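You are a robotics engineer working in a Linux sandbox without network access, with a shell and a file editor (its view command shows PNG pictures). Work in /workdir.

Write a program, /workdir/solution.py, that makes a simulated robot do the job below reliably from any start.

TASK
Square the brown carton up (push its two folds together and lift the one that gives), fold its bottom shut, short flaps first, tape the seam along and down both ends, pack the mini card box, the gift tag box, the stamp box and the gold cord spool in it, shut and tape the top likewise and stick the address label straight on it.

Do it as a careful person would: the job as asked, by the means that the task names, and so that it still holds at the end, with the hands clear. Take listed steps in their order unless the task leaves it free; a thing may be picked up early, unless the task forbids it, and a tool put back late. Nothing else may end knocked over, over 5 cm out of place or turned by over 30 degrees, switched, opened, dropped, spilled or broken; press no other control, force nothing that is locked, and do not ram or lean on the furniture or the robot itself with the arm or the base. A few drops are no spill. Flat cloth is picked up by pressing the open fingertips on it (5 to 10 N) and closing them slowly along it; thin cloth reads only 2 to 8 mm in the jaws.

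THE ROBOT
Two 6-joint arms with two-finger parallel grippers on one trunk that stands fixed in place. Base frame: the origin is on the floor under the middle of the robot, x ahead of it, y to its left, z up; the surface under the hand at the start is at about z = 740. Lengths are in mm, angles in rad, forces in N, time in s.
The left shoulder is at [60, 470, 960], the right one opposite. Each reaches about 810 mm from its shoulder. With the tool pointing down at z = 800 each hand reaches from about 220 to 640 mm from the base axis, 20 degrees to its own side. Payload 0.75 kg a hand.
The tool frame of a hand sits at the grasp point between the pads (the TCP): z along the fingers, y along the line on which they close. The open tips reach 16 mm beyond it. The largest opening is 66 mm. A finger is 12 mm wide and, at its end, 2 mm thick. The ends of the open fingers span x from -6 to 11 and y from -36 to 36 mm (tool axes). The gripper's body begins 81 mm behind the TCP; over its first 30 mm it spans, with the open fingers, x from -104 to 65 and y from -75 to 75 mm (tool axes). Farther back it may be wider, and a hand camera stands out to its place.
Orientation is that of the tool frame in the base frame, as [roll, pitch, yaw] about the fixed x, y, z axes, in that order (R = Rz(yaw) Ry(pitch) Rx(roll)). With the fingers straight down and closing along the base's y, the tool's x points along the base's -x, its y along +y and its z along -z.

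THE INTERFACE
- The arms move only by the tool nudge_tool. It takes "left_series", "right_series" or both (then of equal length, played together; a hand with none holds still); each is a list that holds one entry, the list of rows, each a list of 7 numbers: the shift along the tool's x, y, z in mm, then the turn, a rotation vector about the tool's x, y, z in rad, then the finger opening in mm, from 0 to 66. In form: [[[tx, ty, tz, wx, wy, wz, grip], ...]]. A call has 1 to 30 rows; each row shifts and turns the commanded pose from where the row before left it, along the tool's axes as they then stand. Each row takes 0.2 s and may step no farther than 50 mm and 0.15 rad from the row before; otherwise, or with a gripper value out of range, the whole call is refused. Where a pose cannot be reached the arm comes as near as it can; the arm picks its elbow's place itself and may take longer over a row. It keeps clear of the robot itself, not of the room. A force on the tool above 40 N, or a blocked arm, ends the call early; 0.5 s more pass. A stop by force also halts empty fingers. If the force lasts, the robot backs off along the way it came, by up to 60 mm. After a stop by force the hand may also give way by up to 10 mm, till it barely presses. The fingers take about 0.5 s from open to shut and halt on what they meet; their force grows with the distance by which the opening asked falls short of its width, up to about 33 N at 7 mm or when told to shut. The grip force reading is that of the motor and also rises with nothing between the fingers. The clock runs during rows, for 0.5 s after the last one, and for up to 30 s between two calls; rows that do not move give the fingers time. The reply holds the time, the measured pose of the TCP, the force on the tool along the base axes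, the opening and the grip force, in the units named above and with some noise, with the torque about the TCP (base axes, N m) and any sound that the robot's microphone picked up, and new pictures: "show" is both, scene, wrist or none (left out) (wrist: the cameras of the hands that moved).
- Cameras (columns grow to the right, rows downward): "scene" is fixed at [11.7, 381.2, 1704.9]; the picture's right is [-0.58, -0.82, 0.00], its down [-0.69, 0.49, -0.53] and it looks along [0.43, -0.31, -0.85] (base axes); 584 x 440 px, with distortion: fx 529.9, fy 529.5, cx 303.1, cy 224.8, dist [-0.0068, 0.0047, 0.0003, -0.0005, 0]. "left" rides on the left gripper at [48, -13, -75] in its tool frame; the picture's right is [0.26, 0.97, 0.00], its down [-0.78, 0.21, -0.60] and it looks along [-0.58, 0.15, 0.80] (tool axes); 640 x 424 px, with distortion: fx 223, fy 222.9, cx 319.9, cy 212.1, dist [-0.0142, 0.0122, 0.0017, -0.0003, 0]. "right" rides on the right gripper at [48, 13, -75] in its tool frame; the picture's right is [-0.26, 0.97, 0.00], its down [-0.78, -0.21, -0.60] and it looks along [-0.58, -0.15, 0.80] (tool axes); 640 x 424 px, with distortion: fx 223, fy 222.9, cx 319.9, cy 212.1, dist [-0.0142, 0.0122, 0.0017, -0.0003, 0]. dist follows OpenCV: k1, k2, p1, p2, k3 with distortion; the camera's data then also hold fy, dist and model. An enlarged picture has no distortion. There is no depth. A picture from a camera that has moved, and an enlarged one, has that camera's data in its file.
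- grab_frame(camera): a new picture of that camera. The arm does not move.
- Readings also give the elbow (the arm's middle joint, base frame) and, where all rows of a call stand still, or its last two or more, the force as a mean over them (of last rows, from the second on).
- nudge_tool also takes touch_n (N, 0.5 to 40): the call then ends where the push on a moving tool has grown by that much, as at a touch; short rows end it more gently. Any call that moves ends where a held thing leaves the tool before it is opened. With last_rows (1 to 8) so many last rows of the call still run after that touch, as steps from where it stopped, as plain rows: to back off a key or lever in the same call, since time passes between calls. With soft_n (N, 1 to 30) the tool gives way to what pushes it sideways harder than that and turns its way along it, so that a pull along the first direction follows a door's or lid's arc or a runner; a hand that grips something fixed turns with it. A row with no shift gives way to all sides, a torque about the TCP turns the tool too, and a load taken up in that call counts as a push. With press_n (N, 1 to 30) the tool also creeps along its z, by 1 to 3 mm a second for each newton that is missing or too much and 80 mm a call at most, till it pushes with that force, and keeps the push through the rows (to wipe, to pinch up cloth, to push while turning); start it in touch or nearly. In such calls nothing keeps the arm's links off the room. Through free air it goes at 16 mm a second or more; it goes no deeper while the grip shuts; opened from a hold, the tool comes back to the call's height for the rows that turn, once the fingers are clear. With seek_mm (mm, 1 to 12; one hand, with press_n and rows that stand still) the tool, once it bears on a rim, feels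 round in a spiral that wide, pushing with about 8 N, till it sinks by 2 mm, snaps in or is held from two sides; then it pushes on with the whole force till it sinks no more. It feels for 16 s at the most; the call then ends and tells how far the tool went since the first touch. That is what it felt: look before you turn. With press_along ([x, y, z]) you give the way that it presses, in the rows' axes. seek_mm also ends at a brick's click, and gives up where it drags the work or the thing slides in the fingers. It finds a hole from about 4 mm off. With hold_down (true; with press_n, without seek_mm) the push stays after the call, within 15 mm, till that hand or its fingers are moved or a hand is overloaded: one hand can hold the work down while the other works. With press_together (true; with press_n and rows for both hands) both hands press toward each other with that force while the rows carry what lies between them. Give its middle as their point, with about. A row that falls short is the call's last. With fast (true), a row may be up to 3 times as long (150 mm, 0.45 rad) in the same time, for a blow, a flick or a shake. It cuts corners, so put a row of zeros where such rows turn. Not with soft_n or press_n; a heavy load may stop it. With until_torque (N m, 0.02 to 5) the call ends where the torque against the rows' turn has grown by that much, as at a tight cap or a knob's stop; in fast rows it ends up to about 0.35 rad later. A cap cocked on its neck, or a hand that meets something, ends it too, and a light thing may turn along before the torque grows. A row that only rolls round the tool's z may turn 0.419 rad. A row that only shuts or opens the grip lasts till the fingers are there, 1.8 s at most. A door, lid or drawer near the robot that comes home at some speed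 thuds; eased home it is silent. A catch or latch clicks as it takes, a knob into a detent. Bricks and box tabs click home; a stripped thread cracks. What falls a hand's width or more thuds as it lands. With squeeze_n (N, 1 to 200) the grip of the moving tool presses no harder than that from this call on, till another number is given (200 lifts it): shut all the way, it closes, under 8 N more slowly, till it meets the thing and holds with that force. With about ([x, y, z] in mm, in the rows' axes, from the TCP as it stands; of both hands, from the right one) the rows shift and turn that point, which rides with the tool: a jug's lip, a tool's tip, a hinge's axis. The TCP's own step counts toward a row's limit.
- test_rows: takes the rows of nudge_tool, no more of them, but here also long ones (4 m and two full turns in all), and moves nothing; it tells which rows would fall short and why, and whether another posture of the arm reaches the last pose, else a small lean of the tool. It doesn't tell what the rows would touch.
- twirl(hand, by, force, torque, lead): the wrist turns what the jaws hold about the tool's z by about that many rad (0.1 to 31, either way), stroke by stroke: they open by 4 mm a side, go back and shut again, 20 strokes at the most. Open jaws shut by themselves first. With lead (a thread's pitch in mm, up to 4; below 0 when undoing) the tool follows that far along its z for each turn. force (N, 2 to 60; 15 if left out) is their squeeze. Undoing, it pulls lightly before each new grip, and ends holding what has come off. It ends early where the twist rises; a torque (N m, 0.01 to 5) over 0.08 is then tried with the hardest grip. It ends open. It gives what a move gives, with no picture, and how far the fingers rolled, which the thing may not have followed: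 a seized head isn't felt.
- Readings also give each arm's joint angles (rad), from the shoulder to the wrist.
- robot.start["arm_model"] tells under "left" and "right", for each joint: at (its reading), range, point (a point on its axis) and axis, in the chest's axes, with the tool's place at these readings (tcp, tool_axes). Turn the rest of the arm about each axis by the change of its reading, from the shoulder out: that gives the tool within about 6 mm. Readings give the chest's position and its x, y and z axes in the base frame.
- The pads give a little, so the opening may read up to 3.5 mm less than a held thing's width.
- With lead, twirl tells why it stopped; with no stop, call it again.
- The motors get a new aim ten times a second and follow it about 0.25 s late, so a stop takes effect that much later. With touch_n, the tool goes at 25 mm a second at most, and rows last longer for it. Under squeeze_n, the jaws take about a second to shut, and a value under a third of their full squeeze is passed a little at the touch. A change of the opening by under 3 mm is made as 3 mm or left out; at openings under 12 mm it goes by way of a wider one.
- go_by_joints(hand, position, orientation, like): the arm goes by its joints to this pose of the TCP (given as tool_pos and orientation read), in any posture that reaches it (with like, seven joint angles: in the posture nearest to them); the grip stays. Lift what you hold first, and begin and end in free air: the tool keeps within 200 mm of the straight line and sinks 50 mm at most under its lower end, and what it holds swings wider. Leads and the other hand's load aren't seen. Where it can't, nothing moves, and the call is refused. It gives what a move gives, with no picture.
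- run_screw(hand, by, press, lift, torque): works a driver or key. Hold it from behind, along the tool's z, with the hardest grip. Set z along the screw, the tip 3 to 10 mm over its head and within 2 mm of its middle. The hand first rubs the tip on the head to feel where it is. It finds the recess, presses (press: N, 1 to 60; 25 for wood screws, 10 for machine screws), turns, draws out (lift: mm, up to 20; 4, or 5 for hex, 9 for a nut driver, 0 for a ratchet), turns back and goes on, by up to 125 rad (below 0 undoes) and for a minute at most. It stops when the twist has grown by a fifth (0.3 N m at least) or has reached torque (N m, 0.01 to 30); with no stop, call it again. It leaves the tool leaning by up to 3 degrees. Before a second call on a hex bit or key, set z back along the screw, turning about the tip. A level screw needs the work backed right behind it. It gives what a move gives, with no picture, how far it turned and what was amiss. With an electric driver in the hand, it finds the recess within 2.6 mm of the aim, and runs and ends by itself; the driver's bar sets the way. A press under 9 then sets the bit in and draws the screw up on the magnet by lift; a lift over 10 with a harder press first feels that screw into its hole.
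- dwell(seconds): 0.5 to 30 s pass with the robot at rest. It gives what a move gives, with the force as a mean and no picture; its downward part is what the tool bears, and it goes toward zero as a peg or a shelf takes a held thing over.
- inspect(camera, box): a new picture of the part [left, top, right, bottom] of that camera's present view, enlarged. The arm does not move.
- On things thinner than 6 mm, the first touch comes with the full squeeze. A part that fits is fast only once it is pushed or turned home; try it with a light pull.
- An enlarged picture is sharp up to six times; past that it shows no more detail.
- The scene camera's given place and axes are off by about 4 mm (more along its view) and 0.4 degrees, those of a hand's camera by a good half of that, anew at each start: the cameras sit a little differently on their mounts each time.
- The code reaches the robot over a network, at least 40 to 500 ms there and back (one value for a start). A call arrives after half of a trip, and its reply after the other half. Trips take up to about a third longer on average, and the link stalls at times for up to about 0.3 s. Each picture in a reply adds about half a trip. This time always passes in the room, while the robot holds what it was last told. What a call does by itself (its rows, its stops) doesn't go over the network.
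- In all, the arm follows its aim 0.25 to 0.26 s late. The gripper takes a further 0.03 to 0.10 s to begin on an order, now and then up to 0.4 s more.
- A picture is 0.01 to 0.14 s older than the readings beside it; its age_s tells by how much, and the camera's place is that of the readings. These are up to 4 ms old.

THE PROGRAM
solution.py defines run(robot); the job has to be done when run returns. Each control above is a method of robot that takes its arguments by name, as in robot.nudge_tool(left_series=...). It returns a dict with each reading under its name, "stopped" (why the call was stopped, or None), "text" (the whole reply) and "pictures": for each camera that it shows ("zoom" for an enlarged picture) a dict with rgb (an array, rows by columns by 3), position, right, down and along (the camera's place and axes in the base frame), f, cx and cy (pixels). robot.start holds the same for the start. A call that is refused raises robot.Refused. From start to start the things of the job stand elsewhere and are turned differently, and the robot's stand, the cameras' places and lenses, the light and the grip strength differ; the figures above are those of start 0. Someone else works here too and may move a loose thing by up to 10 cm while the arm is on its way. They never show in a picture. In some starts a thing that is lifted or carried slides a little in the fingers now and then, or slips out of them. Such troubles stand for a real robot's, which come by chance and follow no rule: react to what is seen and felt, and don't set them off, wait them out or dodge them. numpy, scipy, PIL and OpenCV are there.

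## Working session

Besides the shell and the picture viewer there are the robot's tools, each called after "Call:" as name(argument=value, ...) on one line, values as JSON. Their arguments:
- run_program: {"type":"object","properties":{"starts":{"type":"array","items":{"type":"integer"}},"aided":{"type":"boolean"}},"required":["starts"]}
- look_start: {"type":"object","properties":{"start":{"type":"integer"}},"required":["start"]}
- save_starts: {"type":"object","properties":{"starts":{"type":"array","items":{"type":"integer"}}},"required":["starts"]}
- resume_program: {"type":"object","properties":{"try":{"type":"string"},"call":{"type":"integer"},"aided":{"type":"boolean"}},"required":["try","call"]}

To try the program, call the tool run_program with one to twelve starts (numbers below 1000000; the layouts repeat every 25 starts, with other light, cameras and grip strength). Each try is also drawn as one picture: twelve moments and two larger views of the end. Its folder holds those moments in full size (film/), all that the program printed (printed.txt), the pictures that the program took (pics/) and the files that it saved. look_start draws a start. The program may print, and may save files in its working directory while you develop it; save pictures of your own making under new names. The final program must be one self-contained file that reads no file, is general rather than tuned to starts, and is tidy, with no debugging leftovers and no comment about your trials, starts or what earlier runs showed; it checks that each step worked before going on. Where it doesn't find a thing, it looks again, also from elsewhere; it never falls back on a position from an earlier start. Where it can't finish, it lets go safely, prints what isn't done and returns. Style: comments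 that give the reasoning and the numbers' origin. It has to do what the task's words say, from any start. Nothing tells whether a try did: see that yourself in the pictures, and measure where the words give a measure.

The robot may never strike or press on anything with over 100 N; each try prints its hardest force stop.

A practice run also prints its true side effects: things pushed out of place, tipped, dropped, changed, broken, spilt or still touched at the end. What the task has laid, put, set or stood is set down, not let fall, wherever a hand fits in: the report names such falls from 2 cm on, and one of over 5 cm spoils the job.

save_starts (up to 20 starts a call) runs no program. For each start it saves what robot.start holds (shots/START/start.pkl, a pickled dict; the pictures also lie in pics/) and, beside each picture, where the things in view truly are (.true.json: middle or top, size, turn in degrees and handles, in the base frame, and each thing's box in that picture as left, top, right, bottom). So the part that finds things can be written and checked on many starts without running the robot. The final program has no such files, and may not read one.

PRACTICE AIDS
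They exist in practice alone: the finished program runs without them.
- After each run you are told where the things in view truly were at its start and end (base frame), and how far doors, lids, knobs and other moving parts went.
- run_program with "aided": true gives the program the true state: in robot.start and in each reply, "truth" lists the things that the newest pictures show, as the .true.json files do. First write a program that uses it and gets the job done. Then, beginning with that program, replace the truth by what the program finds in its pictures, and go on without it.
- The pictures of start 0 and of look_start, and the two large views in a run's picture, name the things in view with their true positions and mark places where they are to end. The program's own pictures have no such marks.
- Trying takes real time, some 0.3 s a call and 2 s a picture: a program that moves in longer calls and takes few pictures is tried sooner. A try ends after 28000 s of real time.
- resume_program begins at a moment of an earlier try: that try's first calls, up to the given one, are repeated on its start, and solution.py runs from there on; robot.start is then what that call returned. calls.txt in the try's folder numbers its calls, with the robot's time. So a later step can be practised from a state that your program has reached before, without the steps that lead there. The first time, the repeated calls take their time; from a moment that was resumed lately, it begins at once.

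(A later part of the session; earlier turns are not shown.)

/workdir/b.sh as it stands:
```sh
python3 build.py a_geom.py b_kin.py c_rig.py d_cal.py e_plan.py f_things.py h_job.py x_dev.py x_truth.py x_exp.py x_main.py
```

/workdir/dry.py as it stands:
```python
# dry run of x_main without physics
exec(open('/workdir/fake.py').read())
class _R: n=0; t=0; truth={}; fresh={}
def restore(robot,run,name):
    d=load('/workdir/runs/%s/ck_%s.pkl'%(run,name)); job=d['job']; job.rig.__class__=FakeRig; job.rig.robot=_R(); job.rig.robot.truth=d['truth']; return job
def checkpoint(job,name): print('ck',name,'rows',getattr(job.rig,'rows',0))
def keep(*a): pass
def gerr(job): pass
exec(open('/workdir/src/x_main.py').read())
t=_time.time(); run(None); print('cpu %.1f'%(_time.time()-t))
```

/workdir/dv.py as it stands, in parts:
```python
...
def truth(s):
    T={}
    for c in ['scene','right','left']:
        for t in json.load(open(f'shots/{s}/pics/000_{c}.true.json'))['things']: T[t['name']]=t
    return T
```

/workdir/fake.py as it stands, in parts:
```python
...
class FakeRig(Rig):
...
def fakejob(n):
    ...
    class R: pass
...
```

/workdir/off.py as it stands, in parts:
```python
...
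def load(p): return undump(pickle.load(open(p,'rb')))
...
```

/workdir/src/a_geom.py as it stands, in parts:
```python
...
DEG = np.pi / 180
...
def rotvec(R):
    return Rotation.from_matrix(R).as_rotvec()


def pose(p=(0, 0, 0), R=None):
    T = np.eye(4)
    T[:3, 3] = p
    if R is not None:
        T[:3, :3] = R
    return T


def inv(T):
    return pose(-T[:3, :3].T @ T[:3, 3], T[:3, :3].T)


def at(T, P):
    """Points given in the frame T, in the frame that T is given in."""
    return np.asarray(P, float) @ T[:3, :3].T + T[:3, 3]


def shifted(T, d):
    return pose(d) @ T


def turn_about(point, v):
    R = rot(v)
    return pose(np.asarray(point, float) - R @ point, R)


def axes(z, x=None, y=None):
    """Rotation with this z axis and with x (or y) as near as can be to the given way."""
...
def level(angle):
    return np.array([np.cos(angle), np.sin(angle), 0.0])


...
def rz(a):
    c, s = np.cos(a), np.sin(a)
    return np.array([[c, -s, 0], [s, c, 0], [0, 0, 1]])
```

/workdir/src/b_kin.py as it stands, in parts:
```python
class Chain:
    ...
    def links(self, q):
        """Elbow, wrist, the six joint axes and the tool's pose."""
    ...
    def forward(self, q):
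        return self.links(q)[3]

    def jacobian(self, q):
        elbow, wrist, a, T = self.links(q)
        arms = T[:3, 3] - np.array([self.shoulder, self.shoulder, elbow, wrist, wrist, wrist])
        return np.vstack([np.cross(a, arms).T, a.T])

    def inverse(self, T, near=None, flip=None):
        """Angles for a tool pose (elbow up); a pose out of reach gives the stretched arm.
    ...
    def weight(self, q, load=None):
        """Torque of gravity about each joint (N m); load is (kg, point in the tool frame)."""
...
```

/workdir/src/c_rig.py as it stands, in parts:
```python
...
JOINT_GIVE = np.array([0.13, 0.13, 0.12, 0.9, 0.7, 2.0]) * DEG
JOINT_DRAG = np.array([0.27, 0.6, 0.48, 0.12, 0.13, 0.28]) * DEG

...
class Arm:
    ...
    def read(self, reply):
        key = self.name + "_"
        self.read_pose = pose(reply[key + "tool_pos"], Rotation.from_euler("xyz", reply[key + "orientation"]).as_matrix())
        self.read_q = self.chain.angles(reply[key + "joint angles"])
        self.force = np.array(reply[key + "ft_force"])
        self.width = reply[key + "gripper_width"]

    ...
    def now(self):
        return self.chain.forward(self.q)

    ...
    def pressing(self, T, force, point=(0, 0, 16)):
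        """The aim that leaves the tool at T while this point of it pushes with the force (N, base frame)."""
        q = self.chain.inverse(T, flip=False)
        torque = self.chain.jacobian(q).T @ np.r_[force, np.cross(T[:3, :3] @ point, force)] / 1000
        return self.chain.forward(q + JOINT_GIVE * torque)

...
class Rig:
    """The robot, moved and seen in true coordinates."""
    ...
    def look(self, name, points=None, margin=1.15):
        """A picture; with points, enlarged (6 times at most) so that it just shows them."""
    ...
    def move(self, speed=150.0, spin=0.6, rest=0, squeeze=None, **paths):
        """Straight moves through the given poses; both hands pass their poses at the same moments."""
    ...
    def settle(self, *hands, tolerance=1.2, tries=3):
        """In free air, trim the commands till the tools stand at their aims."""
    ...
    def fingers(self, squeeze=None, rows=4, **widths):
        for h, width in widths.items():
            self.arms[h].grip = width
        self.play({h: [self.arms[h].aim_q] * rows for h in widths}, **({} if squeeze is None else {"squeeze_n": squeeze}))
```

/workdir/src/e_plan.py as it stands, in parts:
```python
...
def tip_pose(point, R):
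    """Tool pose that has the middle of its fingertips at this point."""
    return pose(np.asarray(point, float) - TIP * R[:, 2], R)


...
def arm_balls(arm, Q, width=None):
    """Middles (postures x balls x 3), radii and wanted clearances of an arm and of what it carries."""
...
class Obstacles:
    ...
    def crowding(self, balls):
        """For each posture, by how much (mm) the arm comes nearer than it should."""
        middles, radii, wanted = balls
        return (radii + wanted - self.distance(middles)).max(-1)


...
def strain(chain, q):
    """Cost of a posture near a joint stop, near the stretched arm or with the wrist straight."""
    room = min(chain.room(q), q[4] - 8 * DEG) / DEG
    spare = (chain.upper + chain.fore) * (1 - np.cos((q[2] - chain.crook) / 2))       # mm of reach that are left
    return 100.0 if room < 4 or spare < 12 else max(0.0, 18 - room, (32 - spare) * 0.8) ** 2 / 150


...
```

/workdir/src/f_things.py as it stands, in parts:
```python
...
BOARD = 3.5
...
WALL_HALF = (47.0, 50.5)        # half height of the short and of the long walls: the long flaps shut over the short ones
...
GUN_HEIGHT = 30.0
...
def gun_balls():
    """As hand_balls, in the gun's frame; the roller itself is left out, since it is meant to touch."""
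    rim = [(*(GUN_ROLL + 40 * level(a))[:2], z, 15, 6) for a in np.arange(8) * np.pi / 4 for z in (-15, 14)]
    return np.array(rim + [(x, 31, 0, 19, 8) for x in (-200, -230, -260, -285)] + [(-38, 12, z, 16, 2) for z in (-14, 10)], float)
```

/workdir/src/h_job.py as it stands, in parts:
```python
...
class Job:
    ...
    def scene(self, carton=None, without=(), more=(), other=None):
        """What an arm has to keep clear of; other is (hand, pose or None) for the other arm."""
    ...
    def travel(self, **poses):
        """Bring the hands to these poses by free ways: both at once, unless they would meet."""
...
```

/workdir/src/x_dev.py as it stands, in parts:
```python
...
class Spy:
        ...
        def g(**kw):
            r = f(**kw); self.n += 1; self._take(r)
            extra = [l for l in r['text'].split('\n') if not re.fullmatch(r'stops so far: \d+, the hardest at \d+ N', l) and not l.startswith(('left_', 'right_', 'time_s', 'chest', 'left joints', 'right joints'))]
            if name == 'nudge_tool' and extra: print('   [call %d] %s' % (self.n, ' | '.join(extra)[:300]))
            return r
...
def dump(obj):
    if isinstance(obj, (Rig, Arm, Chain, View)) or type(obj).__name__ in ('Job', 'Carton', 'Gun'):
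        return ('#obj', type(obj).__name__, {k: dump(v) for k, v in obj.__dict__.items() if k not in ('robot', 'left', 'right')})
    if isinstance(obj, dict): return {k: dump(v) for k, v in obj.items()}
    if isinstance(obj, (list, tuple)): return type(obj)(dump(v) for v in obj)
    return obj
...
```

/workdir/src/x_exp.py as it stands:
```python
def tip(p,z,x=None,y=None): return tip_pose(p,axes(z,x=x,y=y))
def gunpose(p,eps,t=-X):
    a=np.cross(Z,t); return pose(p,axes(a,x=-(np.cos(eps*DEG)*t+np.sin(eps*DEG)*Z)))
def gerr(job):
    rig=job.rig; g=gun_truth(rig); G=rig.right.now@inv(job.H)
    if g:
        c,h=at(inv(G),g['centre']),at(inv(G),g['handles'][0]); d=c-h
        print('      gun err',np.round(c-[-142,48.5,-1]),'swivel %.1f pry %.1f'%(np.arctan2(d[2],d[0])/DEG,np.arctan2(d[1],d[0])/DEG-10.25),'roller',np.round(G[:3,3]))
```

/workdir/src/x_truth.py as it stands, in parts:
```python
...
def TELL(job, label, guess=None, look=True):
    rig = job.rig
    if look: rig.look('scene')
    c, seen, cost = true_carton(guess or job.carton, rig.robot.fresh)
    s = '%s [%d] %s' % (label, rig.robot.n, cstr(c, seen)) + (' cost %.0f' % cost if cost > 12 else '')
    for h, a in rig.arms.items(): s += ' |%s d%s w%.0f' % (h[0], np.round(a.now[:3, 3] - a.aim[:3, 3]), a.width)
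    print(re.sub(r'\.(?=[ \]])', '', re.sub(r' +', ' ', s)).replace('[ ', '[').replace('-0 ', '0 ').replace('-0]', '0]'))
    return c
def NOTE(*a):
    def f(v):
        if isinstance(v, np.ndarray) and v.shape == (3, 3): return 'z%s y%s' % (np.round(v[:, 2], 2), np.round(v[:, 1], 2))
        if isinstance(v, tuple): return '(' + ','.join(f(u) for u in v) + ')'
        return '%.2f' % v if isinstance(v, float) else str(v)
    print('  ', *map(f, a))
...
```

View /workdir/v/m.png

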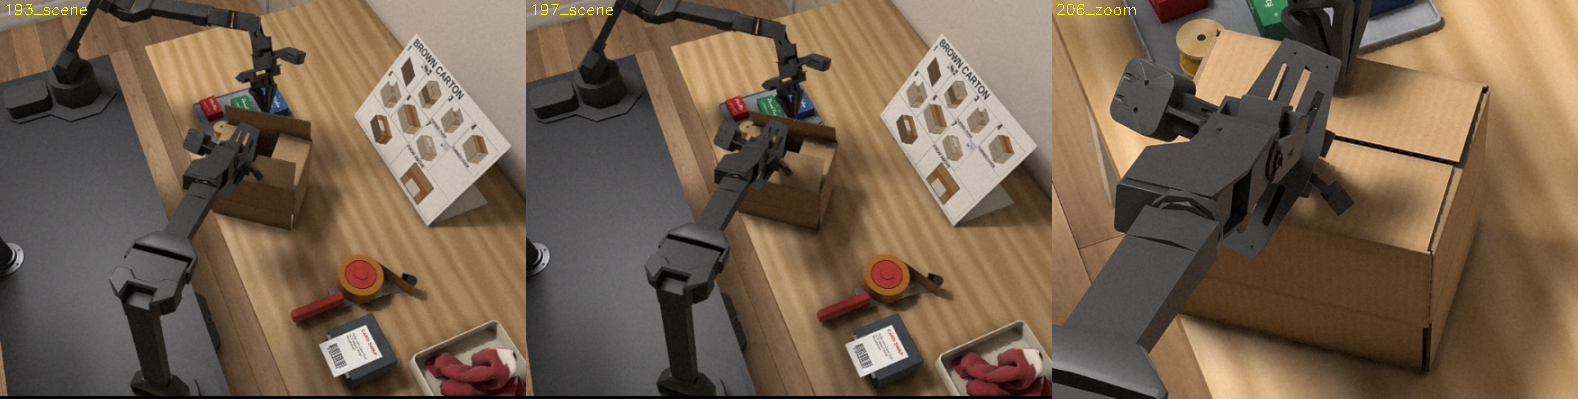

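```bash
cd /workdir && sed -n '/^def run(robot)/,$p' runs/020_start10/solution.py | cut -c1-220; sed -n '/^def run(robot)/,$p' runs/022_start10/solution.py | cut -c1-220; cat runs/020_start10/printed.txt | cut -c1-200 | tail -12
```

```text
def run(robot):
    job=restore(robot,'008_start10','cal'); rig=job.rig
    def go(**k): rig.swing(**{h:rig.arms[h].chain.inverse(T,rig.arms[h].aim_q) for h,T in k.items()}); rig.settle(*k)
    G=pose([523+142,-345-48.5,770])
    tilt=30*DEG
    H=tip([-168,31,-25],[np.sin(tilt),0,-np.cos(tilt)],x=-X)   # tool in gun frame
    job.H=H
    rig.right.grip=44
    go(right=G@H@pose([0,0,-80]))
    rig.move(right=G@H@pose([0,0,-25])); rig.settle('right')
    rig.move(right=G@H,speed=60); rig.settle('right'); gtell(job,'at')
    rig.fingers(right=0,squeeze=200); gtell(job,'shut')
    nose=at(G,[5,-8,-30]); w=rotvec(gunpose([0,0,0],45)[:3,:3]@G[:3,:3].T)
    rig.right.load=(0.25,at(inv(H),[-120,50,0]))
    rig.move(right=[turn_about(nose,w*s)@G@H for s in np.linspace(0.05,0.35,7)],speed=80,spin=0.4,rest=2); gtell(job,'tip35')
    rig.move(right=[turn_about(nose,w*s)@G@H for s in np.linspace(0.4,0.65,6)],speed=80,spin=0.4,rest=2); gtell(job,'tip65')
    rig.right.load=(0.45,at(inv(H),[-120,50,0]))
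    rig.move(right=shifted(turn_about(nose,w)@G@H,[-20,20,100]),speed=80,spin=0.4,rest=2); gtell(job,'lifted')
    rig.left.grip=0
    rig.move(right=gunpose([590,-110,830],45)@H,left=tip([480,40,800],[0.3,-0.7,-1],x=-X),rest=2); rig.settle(*HANDS); gtell(job,'over')
    rig.move(left=tip([480,40,740],[0.3,-0.7,-1],x=-X),right=gunpose([590,-110,780],45)@H,speed=50,rest=2); gtell(job,'low')
    checkpoint(job,'low')
    near=lambda r=70:[(rig.right.now@inv(H))[:3,3]+d for d in (-r,r)]
    rig.look('scene',near())
    rig.move(right=gunpose([590,-110,755],45)@H,speed=30,rest=2); gtell(job,'press')
    rig.look('scene',near())
    for x in (570,530,450):
        rig.move(right=gunpose([x,-110,755],45)@H,speed=40,rest=2); gtell(job,'x%d'%x)
    rig.look('scene',near(150)); rig.look('left')
    checkpoint(job,'laid')
    rig.move(right=gunpose([420,-110,810],45)@H,speed=40,rest=2); gtell(job,'off')
    rig.look('scene',near(150)); rig.look('left')
def run(robot):
    job=restore(robot,'020_start10','low'); rig=job.rig; H=job.H
    near=lambda r=70:[(rig.right.now@inv(H))[:3,3]+d for d in (-r,r)]
    x=600
    rig.move(right=gunpose([x,-110,775],45)@H,speed=30,rest=2)
    for z in (745,735,720):
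        rig.move(right=gunpose([x,-110,z],45)@H,speed=30,rest=2); gtell(job,'press%d'%z)
        x-=50
        rig.move(right=gunpose([x,-110,z],45)@H,speed=40,rest=2); gtell(job,'x%d'%x)
        rig.look('scene',near(100))
    checkpoint(job,'laid')
    rig.move(right=gunpose([420,-110,810],45)@H,speed=40,rest=2); gtell(job,'off')
    rig.look('scene',near(150))
== checkpoint low at call 56, t=77.6
press [59] C [501.0, 37.0, 742.0] yaw -90.0 tilt 0 in [457.0, 37.0, 823.0] lw=2 rw=2 |l d[ 4. -4. 10.] F[-7.  5.  9.] w0 |r d[-1.  2. 11.] F[-2. -2.  3.] w22
      gun centre err [ 1.7  -2.55 -3.44] swivel -1.6 pry 0.4 tilt 92 exp 91
x570 [62] C [501.0, 37.0, 742.0] yaw -90.0 tilt 0 in [457.0, 37.0, 823.0] lw=2 rw=2 |l d[ 3. -5. 10.] F[-6.  7. 10.] w0 |r d[ 2.  2. 11.] F[10.  3. -6.] w22
      gun centre err [ 1.62 -2.74 -2.17] swivel -1.1 pry 0.2 tilt 92 exp 91
x530 [64] C [501.0, 37.0, 742.0] yaw -90.0 tilt 0 in [457.0, 37.0, 823.0] lw=2 |l d[ 3. -5. 10.] F[-6.  6.  9.] w0 |r d[ 2.  2. 11.] F[ 8.  4. -5.] w22
      gun centre err [ 1.31 -2.28 -3.12] swivel -1.0 pry 0.7 tilt 92 exp 91
x450 [66] C [501.0, 37.0, 742.0] yaw -90.0 tilt 0 in [457.0, 37.0, 823.0] lw=2 |l d[ 3. -5. 10.] F[-7.  6. 10.] w0 |r d[ 2.  4. 11.] F[ 7.  4. -6.] w22
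      gun centre err [ 2.94 -2.95 -4.42] swivel -1.9 pry 0.8 tilt 92 exp 91
== checkpoint laid at call 68, t=86.8
off [70] C [501.0, 37.0, 742.0] yaw -90.0 tilt 0 in [457.0, 37.0, 823.0] lw=2 rw=2 |l d[ 3. -5. 10.] F[-5.  6. 10.] w0 |r d[1. 1. 5.] F[ 7.  6. -9.] w22
      gun centre err [ 1.56 -3.8  -4.93] swivel -1.4 pry 0.9 tilt 92 exp 91
```

```bash
cd /workdir && cat > t3.py <<'E'
exec(open('/workdir/off.py').read())
job=load('/workdir/runs/036_start10/ck_long.pkl')['job']; arm=job.rig.right
H=tip([-168,31,-25],[0.5,0,-0.866],x=-X)
arm.carried=np.c_[at(inv(H),gun_balls()[:,:3]),gun_balls()[:,3:]]
way=[(125,2,110),(125,54,100),(113,66,75),(60,66,45),(-113,66,35),(-125,54,30),(-125,2,30),(-125,2,65)]
sc=job.scene(without=['carton','gun'])
for psi in (-75,-60,-45,-30,-15,0):
  for x,y in ((420,0),(420,-60),(460,0),(460,-60),(460,60),(420,60)):
    d=level(psi*DEG); out=[]
    for s,z,e in way:
        T=gunpose(np.array([x,y,870.5+z])+s*d,e,-d)@H; q=arm.chain.inverse(T,flip=False)
        out.append('%4.1f/%3d'%(min(strain(arm.chain,q),99),sc.crowding(arm_balls(arm,q,22))[0]))
    print(psi,x,y,*out,np.round(q/DEG).astype(int))
E
python3 t3.py
```

```text
-75 420 0 99.0/-146  0.0/-201  0.0/-218 99.0/-208 99.0/-127 99.0/-113 99.0/-80 99.0/-134 [  77   64   11  -60   84 -138]
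-75 420 -60 99.0/-146  0.3/-201  0.0/-218  0.0/-208 99.0/-132 99.0/-117 99.0/-86 99.0/-149 [  76   62   11  -60   84 -140]
-75 460 0 99.0/-146  0.0/-201  0.0/-218 99.0/-159 99.0/-126 99.0/-113 99.0/-87 99.0/-133 [  73   64   11  -59   82 -140]
-75 460 -60 99.0/-146  0.4/-201  0.0/-218  0.0/-213 99.0/-131 99.0/-116 99.0/-95 99.0/-147 [  72   63   11  -58   81 -142]
-75 460 60  1.3/-146  0.0/-201  0.0/-218 99.0/-152 99.0/-122 99.0/-109 99.0/-81 99.0/-122 [  75   65   11  -60   82 -138]
-75 420 60  0.8/-146  0.0/-201  0.0/-218 99.0/-153 99.0/-122 99.0/-109 99.0/-74 99.0/-119 [  78   65   11  -61   85 -137]
-60 420 0  1.1/-146 99.0/-201  0.0/-218  0.0/-210 99.0/-134 99.0/-119 99.0/-78 99.0/-137 [  79   62   11  -55   75 -147]
-60 420 -60  0.2/-146  0.3/-201  0.0/-218  0.0/-210 99.0/-140 99.0/-124 99.0/-85  0.0/-148 [  78   37   59  -62   62 -127]
-60 460 0  0.6/-146 99.0/-201  0.0/-218  0.0/-213 99.0/-133 99.0/-118 99.0/-88 99.0/-140 [  75   62   11  -53   72 -149]
-60 460 -60  0.1/-146  0.1/-201  0.0/-218  0.0/-213 99.0/-140 99.0/-123 99.0/-96  0.0/-154 [  73   40   54  -61   59 -131]
-60 460 60  1.1/-146  0.4/-201  0.0/-218 99.0/-159 99.0/-128 99.0/-114 99.0/-80 99.0/-124 [  76   64   11  -54   72 -147]
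-60 420 60 99.0/-146  0.2/-201  0.0/-218 99.0/-188 99.0/-128 99.0/-113 99.0/-72 99.0/-122 [  80   64   11  -56   75 -145]
-45 420 0  0.0/-146  0.0/-201 99.0/-218  0.0/-213 99.0/-161 99.0/-127 99.0/-87  0.0/-140 [  79   34   63  -61   50 -132]
-45 420 -60  0.0/-146  0.0/-201 99.0/-218  0.0/-213  0.0/-167  0.0/-139  0.0/-87  0.0/-140 [  78   22   84  -67   45 -123]
-45 460 0  0.0/-146  0.0/-201 99.0/-218  0.0/-213 99.0/-143 99.0/-127 99.0/-87  0.0/-146 [  75   36   60  -58   47 -137]
-45 460 -60  0.0/-146  0.0/-201  0.2/-218  0.0/-213  0.0/-169  0.0/-139  0.0/-87  0.0/-154 [  73   24   81  -65   41 -127]
-45 460 60  0.0/-146  0.0/-201 99.0/-218  0.0/-213 99.0/-136 99.0/-121 99.0/-80 99.0/-119 [  77   62   11  -46   62 -158]
-45 420 60  0.0/-146  0.0/-201  0.9/-218  0.0/-213 99.0/-136 99.0/-121 99.0/-80 99.0/-121 [  81   54   26  -51   60 -149]
-30 420 0  0.0/-146  0.0/-201  0.0/-218  0.0/-213  0.0/-154  0.0/-135  0.0/-87  0.0/-123 [  78   20   86  -65   31 -131]
-30 420 -60  0.0/-146  0.0/-201  0.0/-218  0.1/-213  0.0/-154  0.0/-135  0.0/-87  0.0/-123 [  76   10  102  -73   28 -123]
-30 460 0 99.0/-146  1.4/-201  0.0/-218  0.1/-213  0.0/-168  0.0/-139  0.0/-87  0.0/-154 [  73   22   83  -61   27 -138]
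-30 460 -60  0.0/-146  0.0/-201  0.0/-218  0.5/-213  0.0/-168  0.0/-139  0.0/-87  0.1/-154 [  70   12   99  -69   23 -129]
-30 460 60 99.0/-142 99.0/-197  0.1/-218  0.3/-213  0.0/-168  0.1/-139  0.0/-87  0.0/-128 [  75   34   64  -51   33 -148]
-30 420 60  0.4/-146  0.6/-201  0.0/-218  0.0/-213  0.0/-154  0.1/-135  0.0/-87  0.0/-123 [  79   32   67  -56   36 -142]
-15 420 0 99.0/-139 99.0/-196  0.0/-218 99.0/-213  0.0/-147  0.0/-127  0.0/-86  1.3/-114 [  73    9  102  -62   12 -142]
-15 420 -60 99.0/-144 99.0/-201  0.0/-218 99.0/-213  0.0/-147  0.0/-127  0.0/-86 99.0/-114 [  70   -1  115  -72    8 -133]
-15 460 0 99.0/-131 99.0/-184  0.0/-218 99.0/-213  0.0/-168  0.0/-139  0.0/-87 99.0/-149 [  68   12   99  -42    9 -164]
-15 460 -60 99.0/-135 99.0/-191  0.0/-218 99.0/-213  0.0/-168  0.0/-139  0.0/-87 99.0/-149 [  64    2  112  -38    4 -169]
-15 460 60 99.0/-125 99.0/-176 99.0/-206 99.0/-213  0.0/-168  0.0/-139  0.0/-87  1.0/-145 [  71   22   84  -36   14 -169]
-15 420 60 99.0/-133 99.0/-186  0.3/-218 99.0/-213  0.0/-147  0.0/-127  0.0/-86  0.6/-114 [  75   20   87  -50   16 -153]
0 420 0 99.0/-124 99.0/-175  0.7/-218  0.7/-213  0.2/-146  0.0/-125  0.0/-85 99.0/-113 [ 65   2 113  73  11  74]
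0 420 -60 99.0/-129 99.0/-183  0.0/-218  0.2/-213  0.3/-146  0.0/-125  0.0/-85  0.8/-113 [ 59  -8 124  81  15  63]
0 460 0 99.0/-117 99.0/-166 99.0/-212  0.2/-213  0.8/-168  0.0/-139  0.0/-87  0.6/-148 [ 59   5 108  73  16  71]
0 460 -60 99.0/-121 99.0/-173  1.0/-218  0.0/-213  0.9/-168  0.0/-139  0.0/-87  0.2/-148 [ 53  -4 119  80  21  61]
0 460 60 99.0/-112 99.0/-159 99.0/-201  0.5/-211  0.8/-168  0.0/-139  0.0/-87  1.0/-148 [63 14 96 56 14 90]
0 420 60 99.0/-118 99.0/-167 99.0/-203  1.1/-211  0.2/-146  0.0/-125  0.0/-85 99.0/-113 [ 68  11 100  49   9 100]
```

```bash
cd /workdir && python3 - <<'E'
p='/workdir/src/c_rig.py'; s=open(p).read()
s=s.replace('''JOINT_DRAG =''','''JOINT_YIELD = np.array([1.0, 0.2, 0.22, 0.9, 1.2, 4.0]) * DEG
JOINT_DRAG =''',1).replace("return self.chain.forward(q + JOINT_GIVE * torque)","return self.chain.forward(q + JOINT_YIELD * torque)")
open(p,'w').write(s)
p='/workdir/src/x_dev.py'; s=open(p).read()
s+='''
_log = []
_play = Rig.play
def _logged(self, joints, **o):
    r = _play(self, joints, **o); L = getattr(self.robot, 'last', None)
    if L:
        for h, a in self.arms.items(): _log.append((h, a.read_q, a.chain.inverse(a.command, a.read_q), np.r_[L[h + '_ft_force'], L[h + '_moment']], a.chain.jacobian(a.read_q), a.chain.weight(a.read_q, a.load)))
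        pickle.dump(_log, open('log.pkl', 'wb'))
    return r
Rig.play = _logged
'''
open(p,'w').write(s)
p='/workdir/src/f_things.py'; s=open(p).read()
s+='''

# The hand takes the handle just behind the roll, where its weight twists the grip least, and leans 30 degrees forward.
GUN_GRIP = tip_pose([-168, 31, -25], axes([0.5, 0, -0.866], x=-X))
GUN_MIDDLE = np.array([-120.0, 50, 0])


def gun_pose(roller, elevation, way):
    """The gun upright, with its handle pointing along `way` and raised by the elevation (degrees)."""
    return pose(roller, axes(np.cross(Z, way), x=-np.cos(elevation * DEG) * way - np.sin(elevation * DEG) * Z))
'''
open(p,'w').write(s)
p='/workdir/src/h_job.py'; s=open(p).read()
s+='''
    def seam_hold(self, place, lean, width):
        """Tool pose with a fingertip on each long flap, at this place along the seam."""
        T = self.carton.T
        far = T[:3, 0] * np.sign(T[0, 0])
        return [tip_pose(T[:3, 3] + place * far + (WALL_HALF[1] + BOARD + 1) * Z, axes(np.sin(lean * DEG) * far - np.cos(lean * DEG) * Z, y=s * T[:3, 1]))
                for s in (1, -1)]

    # -- Tape ---------------------------------------------------------------

    def take_gun(self):
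        rig, G, arm = self.rig, self.G, self.rig.right
        del self.things["gun"]
        arm.grip = 44
        self.travel(right=G @ GUN_GRIP @ pose(-90 * Z))
        rig.move(right=G @ GUN_GRIP @ pose(-35 * Z), rest=1)
        rig.settle("right")
        rig.move(right=G @ GUN_GRIP, speed=60, rest=1)
        rig.settle("right")
        rig.fingers(right=0, squeeze=200)
        nose, upright = at(G, [5, -8, -GUN_HEIGHT]), rotvec(gun_pose(Z, 45, -G[:3, 0])[:3, :3] @ G[:3, :3].T)
        middle = at(inv(GUN_GRIP), GUN_MIDDLE)
        arm.load = (0.25, middle)
        rig.move(right=[turn_about(nose, upright * s) @ G @ GUN_GRIP for s in np.linspace(0.05, 0.65, 13)], speed=80, spin=0.4, rest=1)
        arm.load = (0.45, middle)
        arm.carried = np.c_[at(inv(GUN_GRIP), gun_balls()[:, :3]), gun_balls()[:, 3:]]
        rig.move(right=shifted(turn_about(nose, upright) @ G @ GUN_GRIP, [-20, 0, 100]), speed=80, spin=0.4, rest=1)
'''
open(p,'w').write(s)
p='/workdir/src/x_exp.py'; s=open(p).read()
s=s.replace("inv(job.H)","inv(GUN_GRIP)")
open(p,'w').write(s)
E
cat > src/x_main.py <<'E'
def run(robot):
    job=restore(robot,'036_start10','long'); rig=job.rig; L,R=rig.left,rig.right
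    c=job.carton; T=c.T; far=T[:3,0]*np.sign(T[0,0]); side=np.cross(Z,far); K=T[:3,3]
    print(job.things.keys())
    # right slides toward the far end
    rig.move(right=shifted(R.aim,50*far),speed=60)
    rig.move(left=shifted(L.aim,70*Z+50*side),speed=80); job.carton=TELL(job,'left off')
    hold=min(job.seam_hold(-40,40,36),key=lambda T:-T[2,0] if 0 else T[2,0]*0+np.abs(L.chain.inverse(T,flip=False)[5]))
    NOTE(hold[:3,:3],np.round(L.chain.inverse(hold,flip=False)/DEG))
    L.grip=36
    rig.move(left=[shifted(hold,60*Z+35*side)],speed=100)
    rig.move(left=[shifted(hold,30*Z+15*side),L.pressing(hold,-16*Z)],speed=60,rest=2); TELL(job,'fork')
    rig.move(right=R.now@pose(-80*Z),speed=80,rest=2); job.carton=TELL(job,'right off')
    NOTE('miss',L.now[:3,3]-hold[:3,3])
    checkpoint(job,'held')
    job.take_gun(); TELL(job,'gun'); gerr(job)
    gp=lambda s,z,e: gun_pose(K+s*far+z*Z,e,-far)@GUN_GRIP
    job.travel(right=gp(165,10,105))
    rig.move(right=gp(135,4,105),speed=60,rest=1); rig.settle('right'); TELL(job,'near'); gerr(job)
    checkpoint(job,'near')
    zoom=lambda: rig.look('scene',[K+100*far+30*Z+d for d in (-60,60)])
    zoom()
    pt=at(inv(GUN_GRIP),[0,0,0])
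    rig.move(right=R.pressing(gp(125,4,105),-4*far,pt),speed=30,rest=3); TELL(job,'press'); gerr(job); zoom()
    for s,z,e,f in ((125,30,105,-4*far),(125,54,100,-4*far),(121,63,90,-3*far-3*Z),(110,66,75,-6*Z),(70,66,55,-6*Z)):
        rig.move(right=R.pressing(gp(s,z,e),f,pt),speed=40,rest=2); TELL(job,'s%d z%d'%(s,z)); gerr(job); zoom()
    checkpoint(job,'top')
E
sh b.sh && python3 dry.py
```

```text
dict_keys(['table', 'stand', 'leaflet', 'tray', 'feeder', 'gun'])
   z[ 0.51 -0.39 -0.77] y[0.61 0.79 0.  ] [-58.  21.  94.  27.  29. -40.]
   miss [ -5.99  13.1  -30.34]
ck held rows 55
  !! jump right [ 17.  28. 121. -72.   7.  89.] [ 17.  28. 120. -53.   6.  71.]
ck near rows 173
  !! limit right [ 47.  15.  83. -16.  23. 175.]
ck top rows 248
cpu 0.1
```

```bash
cd /workdir && cat > t3.py <<'E'
exec(open('/workdir/off.py').read())
job=load('/workdir/runs/036_start10/ck_long.pkl')['job']; arm=job.rig.right
H=GUN_GRIP
print(np.round(arm.chain.limit/DEG).T)
way=[(125,2,110),(125,54,100),(121,63,90),(113,66,75),(60,66,45),(-113,66,35),(-125,54,30),(-125,2,30),(-125,2,65)]
for psi,x,y in ((-38,429,-9),(-30,420,-20),(-45,420,-40)):
    d=level(psi*DEG); print(psi)
    for s,z,e in way:
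        T=gunpose(np.array([x,y,870.5+z])+s*d,e,-d)@H; q=arm.chain.inverse(T,flip=False)
        print('  ',s,z,e,np.round(q/DEG).astype(int),np.round(arm.chain.links(q)[1]))
E
python3 t3.py
```

```text
[[-175. -104.    2. -175. -105. -175.]
 [ 175.   70.  178.  175.  126.  175.]]
-38
   125 2 110 [ 21  31  71  62  42 126] [ 525. -290. 1121.]
   125 54 100 [ 26  24  69  46  40 136] [ 490. -262. 1191.]
   121 63 90 [ 32  20  73  33  34 141] [ 449. -230. 1209.]
   113 66 75 [ 42  15  79   4  25 158] [ 386. -181. 1211.]
   60 66 45 [  66   18   86  -74   35 -144] [ 240.  -67. 1154.]
   -113 66 35 [  88   39   58  -75   61 -150] [  76.   61. 1120.]
   -125 54 30 [  91   44   54  -78   64 -151] [  55.   78. 1089.]
   -125 2 30 [  91   47   59  -82   63 -142] [  55.   78. 1037.]
   -125 2 65 [  78   26   78  -63   39 -131] [ 161.   -5. 1136.]
-30
   125 2 110 [ 21  38  60  60  52 126] [ 554. -284. 1121.]
   125 54 100 [ 25  30  60  49  49 131] [ 515. -262. 1191.]
   121 63 90 [ 30  23  67  42  41 130] [ 471. -236. 1209.]
   113 66 75 [ 39  16  79  25  27 134] [ 401. -196. 1211.]
   60 66 45 [  64   12   95  -77   25 -144] [ 241. -104. 1154.]
   -113 66 35 [  90   26   81  -81   53 -140] [  61.    0. 1120.]
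   -125 54 30 [  93   30   79  -85   57 -139] [  37.   14. 1089.]
   -125 2 30 [  93   34   83  -90   56 -130] [  37.   14. 1037.]
   -125 2 65 [  77   17   92  -68   30 -128] [ 154.  -53. 1136.]
-45
   125 2 110 [ 18  20  89  69  36 119] [ 481. -330. 1121.]
   125 54 100 [ 24  14  85  47  33 135] [ 449. -298. 1191.]
   121 63 90 [ 31  10  87  29  27 147] [ 413. -262. 1209.]
   113 66 75 [ 42   8  89 -13  22 177] [ 356. -205. 1211.]
   60 66 45 [  67   16   89  -76   43 -139] [ 226.  -74. 1154.]
   -113 66 35 [  88   42   53  -74   68 -151] [  78.   73. 1120.]
   -125 54 30 [  90   48   47  -76   71 -153] [  59.   92. 1089.]
   -125 2 30 [  90   51   52  -79   69 -145] [  59.   92. 1037.]
   -125 2 65 [  79   26   77  -65   46 -126] [ 155.   -3. 1136.]
```

```bash
cd /workdir && cat > t3.py <<'E'
exec(open('/workdir/fake.py').read())
for n in range(25):
    job=fakejob(n)
    if job is None or 'size' not in job.truth['red tape gun']: continue
    arm=job.rig.right; g=job.truth['red tape gun']; out=[]
    for tilt in (0,15,30,40):
        H=tip([-168,31,-25],[np.sin(tilt*DEG),0,-np.cos(tilt*DEG)],x=X)
        q=arm.chain.inverse(job.G@H,flip=False); out.append(np.round(q[3:]/DEG).astype(int))
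    print(n,g['centre'][:2],g['yaw'],np.round(q[:3]/DEG).astype(int),*out)
E
python3 t3.py
```

```text
2 [451.0, -383.0] 4.0 [ 14  25 144] [   0   37 -174] [  -8   15 -165] [-157   12  -15] [-167   30   -4]
13 [464.0, -173.0] -5.0 [ 51  36 113] [   0   51 -138] [ -19   35 -118] [-56  28 -79] [-81  33 -52]
15 [434.0, -192.0] 7.0 [ 49  31 126] [   0   45 -151] [ -18   27 -131] [-75  19 -71] [-109   27  -35]
17 [489.0, -197.0] -1.0 [ 44  35 115] [   0   52 -147] [ -17   33 -129] [-59  23 -85] [-92  27 -50]
19 [478.0, -239.0] 3.0 [ 39  31 125] [   0   47 -155] [ -16   27 -138] [-75  16 -77] [-114   24  -34]
23 [492.0, -220.0] -10.0 [ 44  35 114] [   0   50 -140] [ -19   34 -120] [-57  27 -79] [-83  32 -51]
```

```bash
cd /workdir && cat > t3.py <<'E'
exec(open('/workdir/off.py').read())
job=load('/workdir/runs/036_start10/ck_long.pkl')['job']; arm=job.rig.right
for G in (job.G,pose([464+142,-173-48,770],rz(-0.09)),pose([451+142,-383-48,770],rz(0.07))):
 for tilt in (15,22,30):
  H=tip([-168-(30-tilt)*.75,31,-25],[np.sin(tilt*DEG),0,-np.cos(tilt*DEG)],x=X)
  for el,hd in ((45,0),(70,-30)):
    nose, upright = at(G, [5, -8, -GUN_HEIGHT]), rotvec(gun_pose(Z, el, -rz(hd*DEG)@G[:3, 0])[:3, :3] @ G[:3, :3].T)
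    print(tilt,el,hd,*[np.round(arm.chain.inverse(turn_about(nose, upright * s) @ G @ H,flip=False)[3:]/DEG).astype(int) for s in (0,.1,.2,.35,.5,.65,1)])
E
python3 t3.py
```

```text
15 45 0 [ -10   24 -155] [  10   29 -170] [  23   36 -179] [ 37  47 175] [ 48  59 174] [ 57  69 175] [  78   88 -175]
15 70 -30 [ -10   24 -155] [   8   29 -163] [  22   35 -166] [  37   44 -165] [  51   51 -162] [  63   57 -157] [  93   63 -145]
22 45 0 [ -26   14 -139] [   6   19 -167] [ 25  26 180] [ 40  38 173] [ 50  50 172] [ 59  61 174] [  78   81 -176]
22 70 -30 [ -26   14 -139] [   2   19 -156] [  19   26 -163] [  35   35 -163] [  48   43 -159] [  60   49 -153] [  87   56 -140]
30 45 0 [-85   9 -79] [ -10    7 -149] [ 29  14 177] [ 46  27 168] [ 55  39 168] [ 62  50 172] [  78   72 -177]
30 70 -30 [-85   9 -79] [ -23    9 -130] [  10   14 -153] [  31   24 -158] [  44   33 -154] [  55   40 -148] [  79   49 -133]
15 45 0 [ -19   36 -116] [  -6   33 -125] [  10   31 -136] [  35   32 -154] [  57   37 -170] [ 75  45 180] [102  69 170]
15 70 -30 [ -19   36 -116] [  -7   35 -120] [   7   33 -123] [  27   32 -130] [  50   31 -138] [  74   32 -149] [ 125   44 -165]
22 45 0 [ -33   32 -102] [ -20   28 -110] [  -3   25 -123] [  28   24 -146] [  56   28 -168] [ 77  36 179] [104  61 170]
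22 70 -30 [ -33   32 -102] [ -20   30 -105] [  -7   29 -109] [  14   26 -116] [  37   25 -125] [  64   25 -137] [ 120   35 -159]
30 45 0 [-53  30 -82] [-43  25 -87] [-28  20 -97] [   9   15 -126] [  53   18 -162] [ 79  26 179] [108  51 169]
30 70 -30 [-53  30 -82] [-41  28 -84] [-28  26 -87] [ -8  23 -93] [  14   21 -101] [  41   19 -113] [ 110   25 -148]
15 45 0 [  -7   13 -167] [ 19  22 170] [ 30  32 163] [ 40  47 160] [ 47  60 161] [ 53  73 164] [ 70  95 177]
15 70 -30 [  -7   13 -167] [ 18  21 178] [ 30  30 176] [ 42  43 178] [  53   53 -176] [  63   61 -169] [  88   72 -152]
22 45 0 [ -55    3 -119] [ 30  11 160] [ 39  22 154] [ 46  38 155] [ 51  52 158] [ 56  65 162] [ 70  88 176]
22 70 -30 [ -55    3 -119] [ 22  11 174] [ 34  20 172] [ 45  33 178] [  53   44 -175] [  62   53 -167] [  84   65 -148]
30 45 0 [-162   12  -11] [125   5  66] [ 66  13 129] [ 57  28 145] [ 58  43 153] [ 61  56 159] [ 71  79 175]
30 70 -30 [-162   12  -11] [150   2  48] [ 51   9 158] [ 49  22 175] [  54   34 -174] [  61   43 -164] [  79   57 -143]
```

```bash
cd /workdir && cat > t3.py <<'E'
exec(open('/workdir/off.py').read())
job=load('/workdir/runs/036_start10/ck_long.pkl')['job']; arm=job.rig.right
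res=[]
for side in (-1,1):
 for tilt in (0,10,20,30):
  H=tip([-168-(30-tilt)*.75,31,-25],[np.sin(tilt*DEG),0,-np.cos(tilt*DEG)],x=side*X)
  for e0 in (100,):
   way=np.array([(140,2,e0),(125,54,e0-5),(121,63,85),(113,66,70),(80,66,45),(0,66,35),(-113,66,35),(-125,54,30),(-125,2,30),(-125,2,65)],float)
   way=np.array([a+(b-a)*s for a,b in zip(way,way[1:]) for s in (0,.5)]+[way[-1]])
   for flip in (False,True):
    row=[]
    for psi in range(-60,31,10):
     best=(-99,)
     for x in (420,445):
      for y in (-120,-80,-40,0,40):
        d=level(psi*DEG); Q=[]
        for s,z,e in way:
            T=gunpose(np.array([x,y,870.5+z])+s*d,e,-d)@H; Q.append(arm.chain.inverse(T,Q[-1] if Q else None,flip=flip))
        Q=np.array(Q); c=arm.chain
        m=min((Q-c.limit[:,0]).min()/DEG,(c.limit[:,1]-Q).min()/DEG,np.abs(Q[:,4]).min()/DEG,(606*(1-np.cos((Q[:,2]-c.crook)/2))).min())
        best=max(best,(m,x,y))
     row.append('%3d(%d,%4d)'%best if best[0]>5 else '     .       ')
    if any('(' in r for r in row): print(side,'%2d'%tilt,int(flip),*row)
E
python3 t3.py
```

```text
-1  0 0      .             .             .             .             .          7(445,-120)  12(420,-120)      .             .             .       
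1  0 1  27(420,-120)  27(420,-120)  32(445,-120)  37(445,-120)  35(420,-120)  25(420,-120)  12(420,-120)      .             .             .       
1 10 1  12(420, -80)  12(445,-120)  16(445,-120)  24(445,-120)  28(445,-120)  25(420,-120)      .             .             .             .       
1 20 0      .          7(445, -40)  11(420,  40)   7(420,  40)      .             .             .             .             .             .       
1 20 1      .             .             .         10(420,-120)  13(420,-120)  17(420,-120)      .             .             .             .       
1 30 0  16(420,-120)  21(445, -80)  21(445, -40)  22(420,  40)  10(420,   0)      .             .             .             .             .       
```

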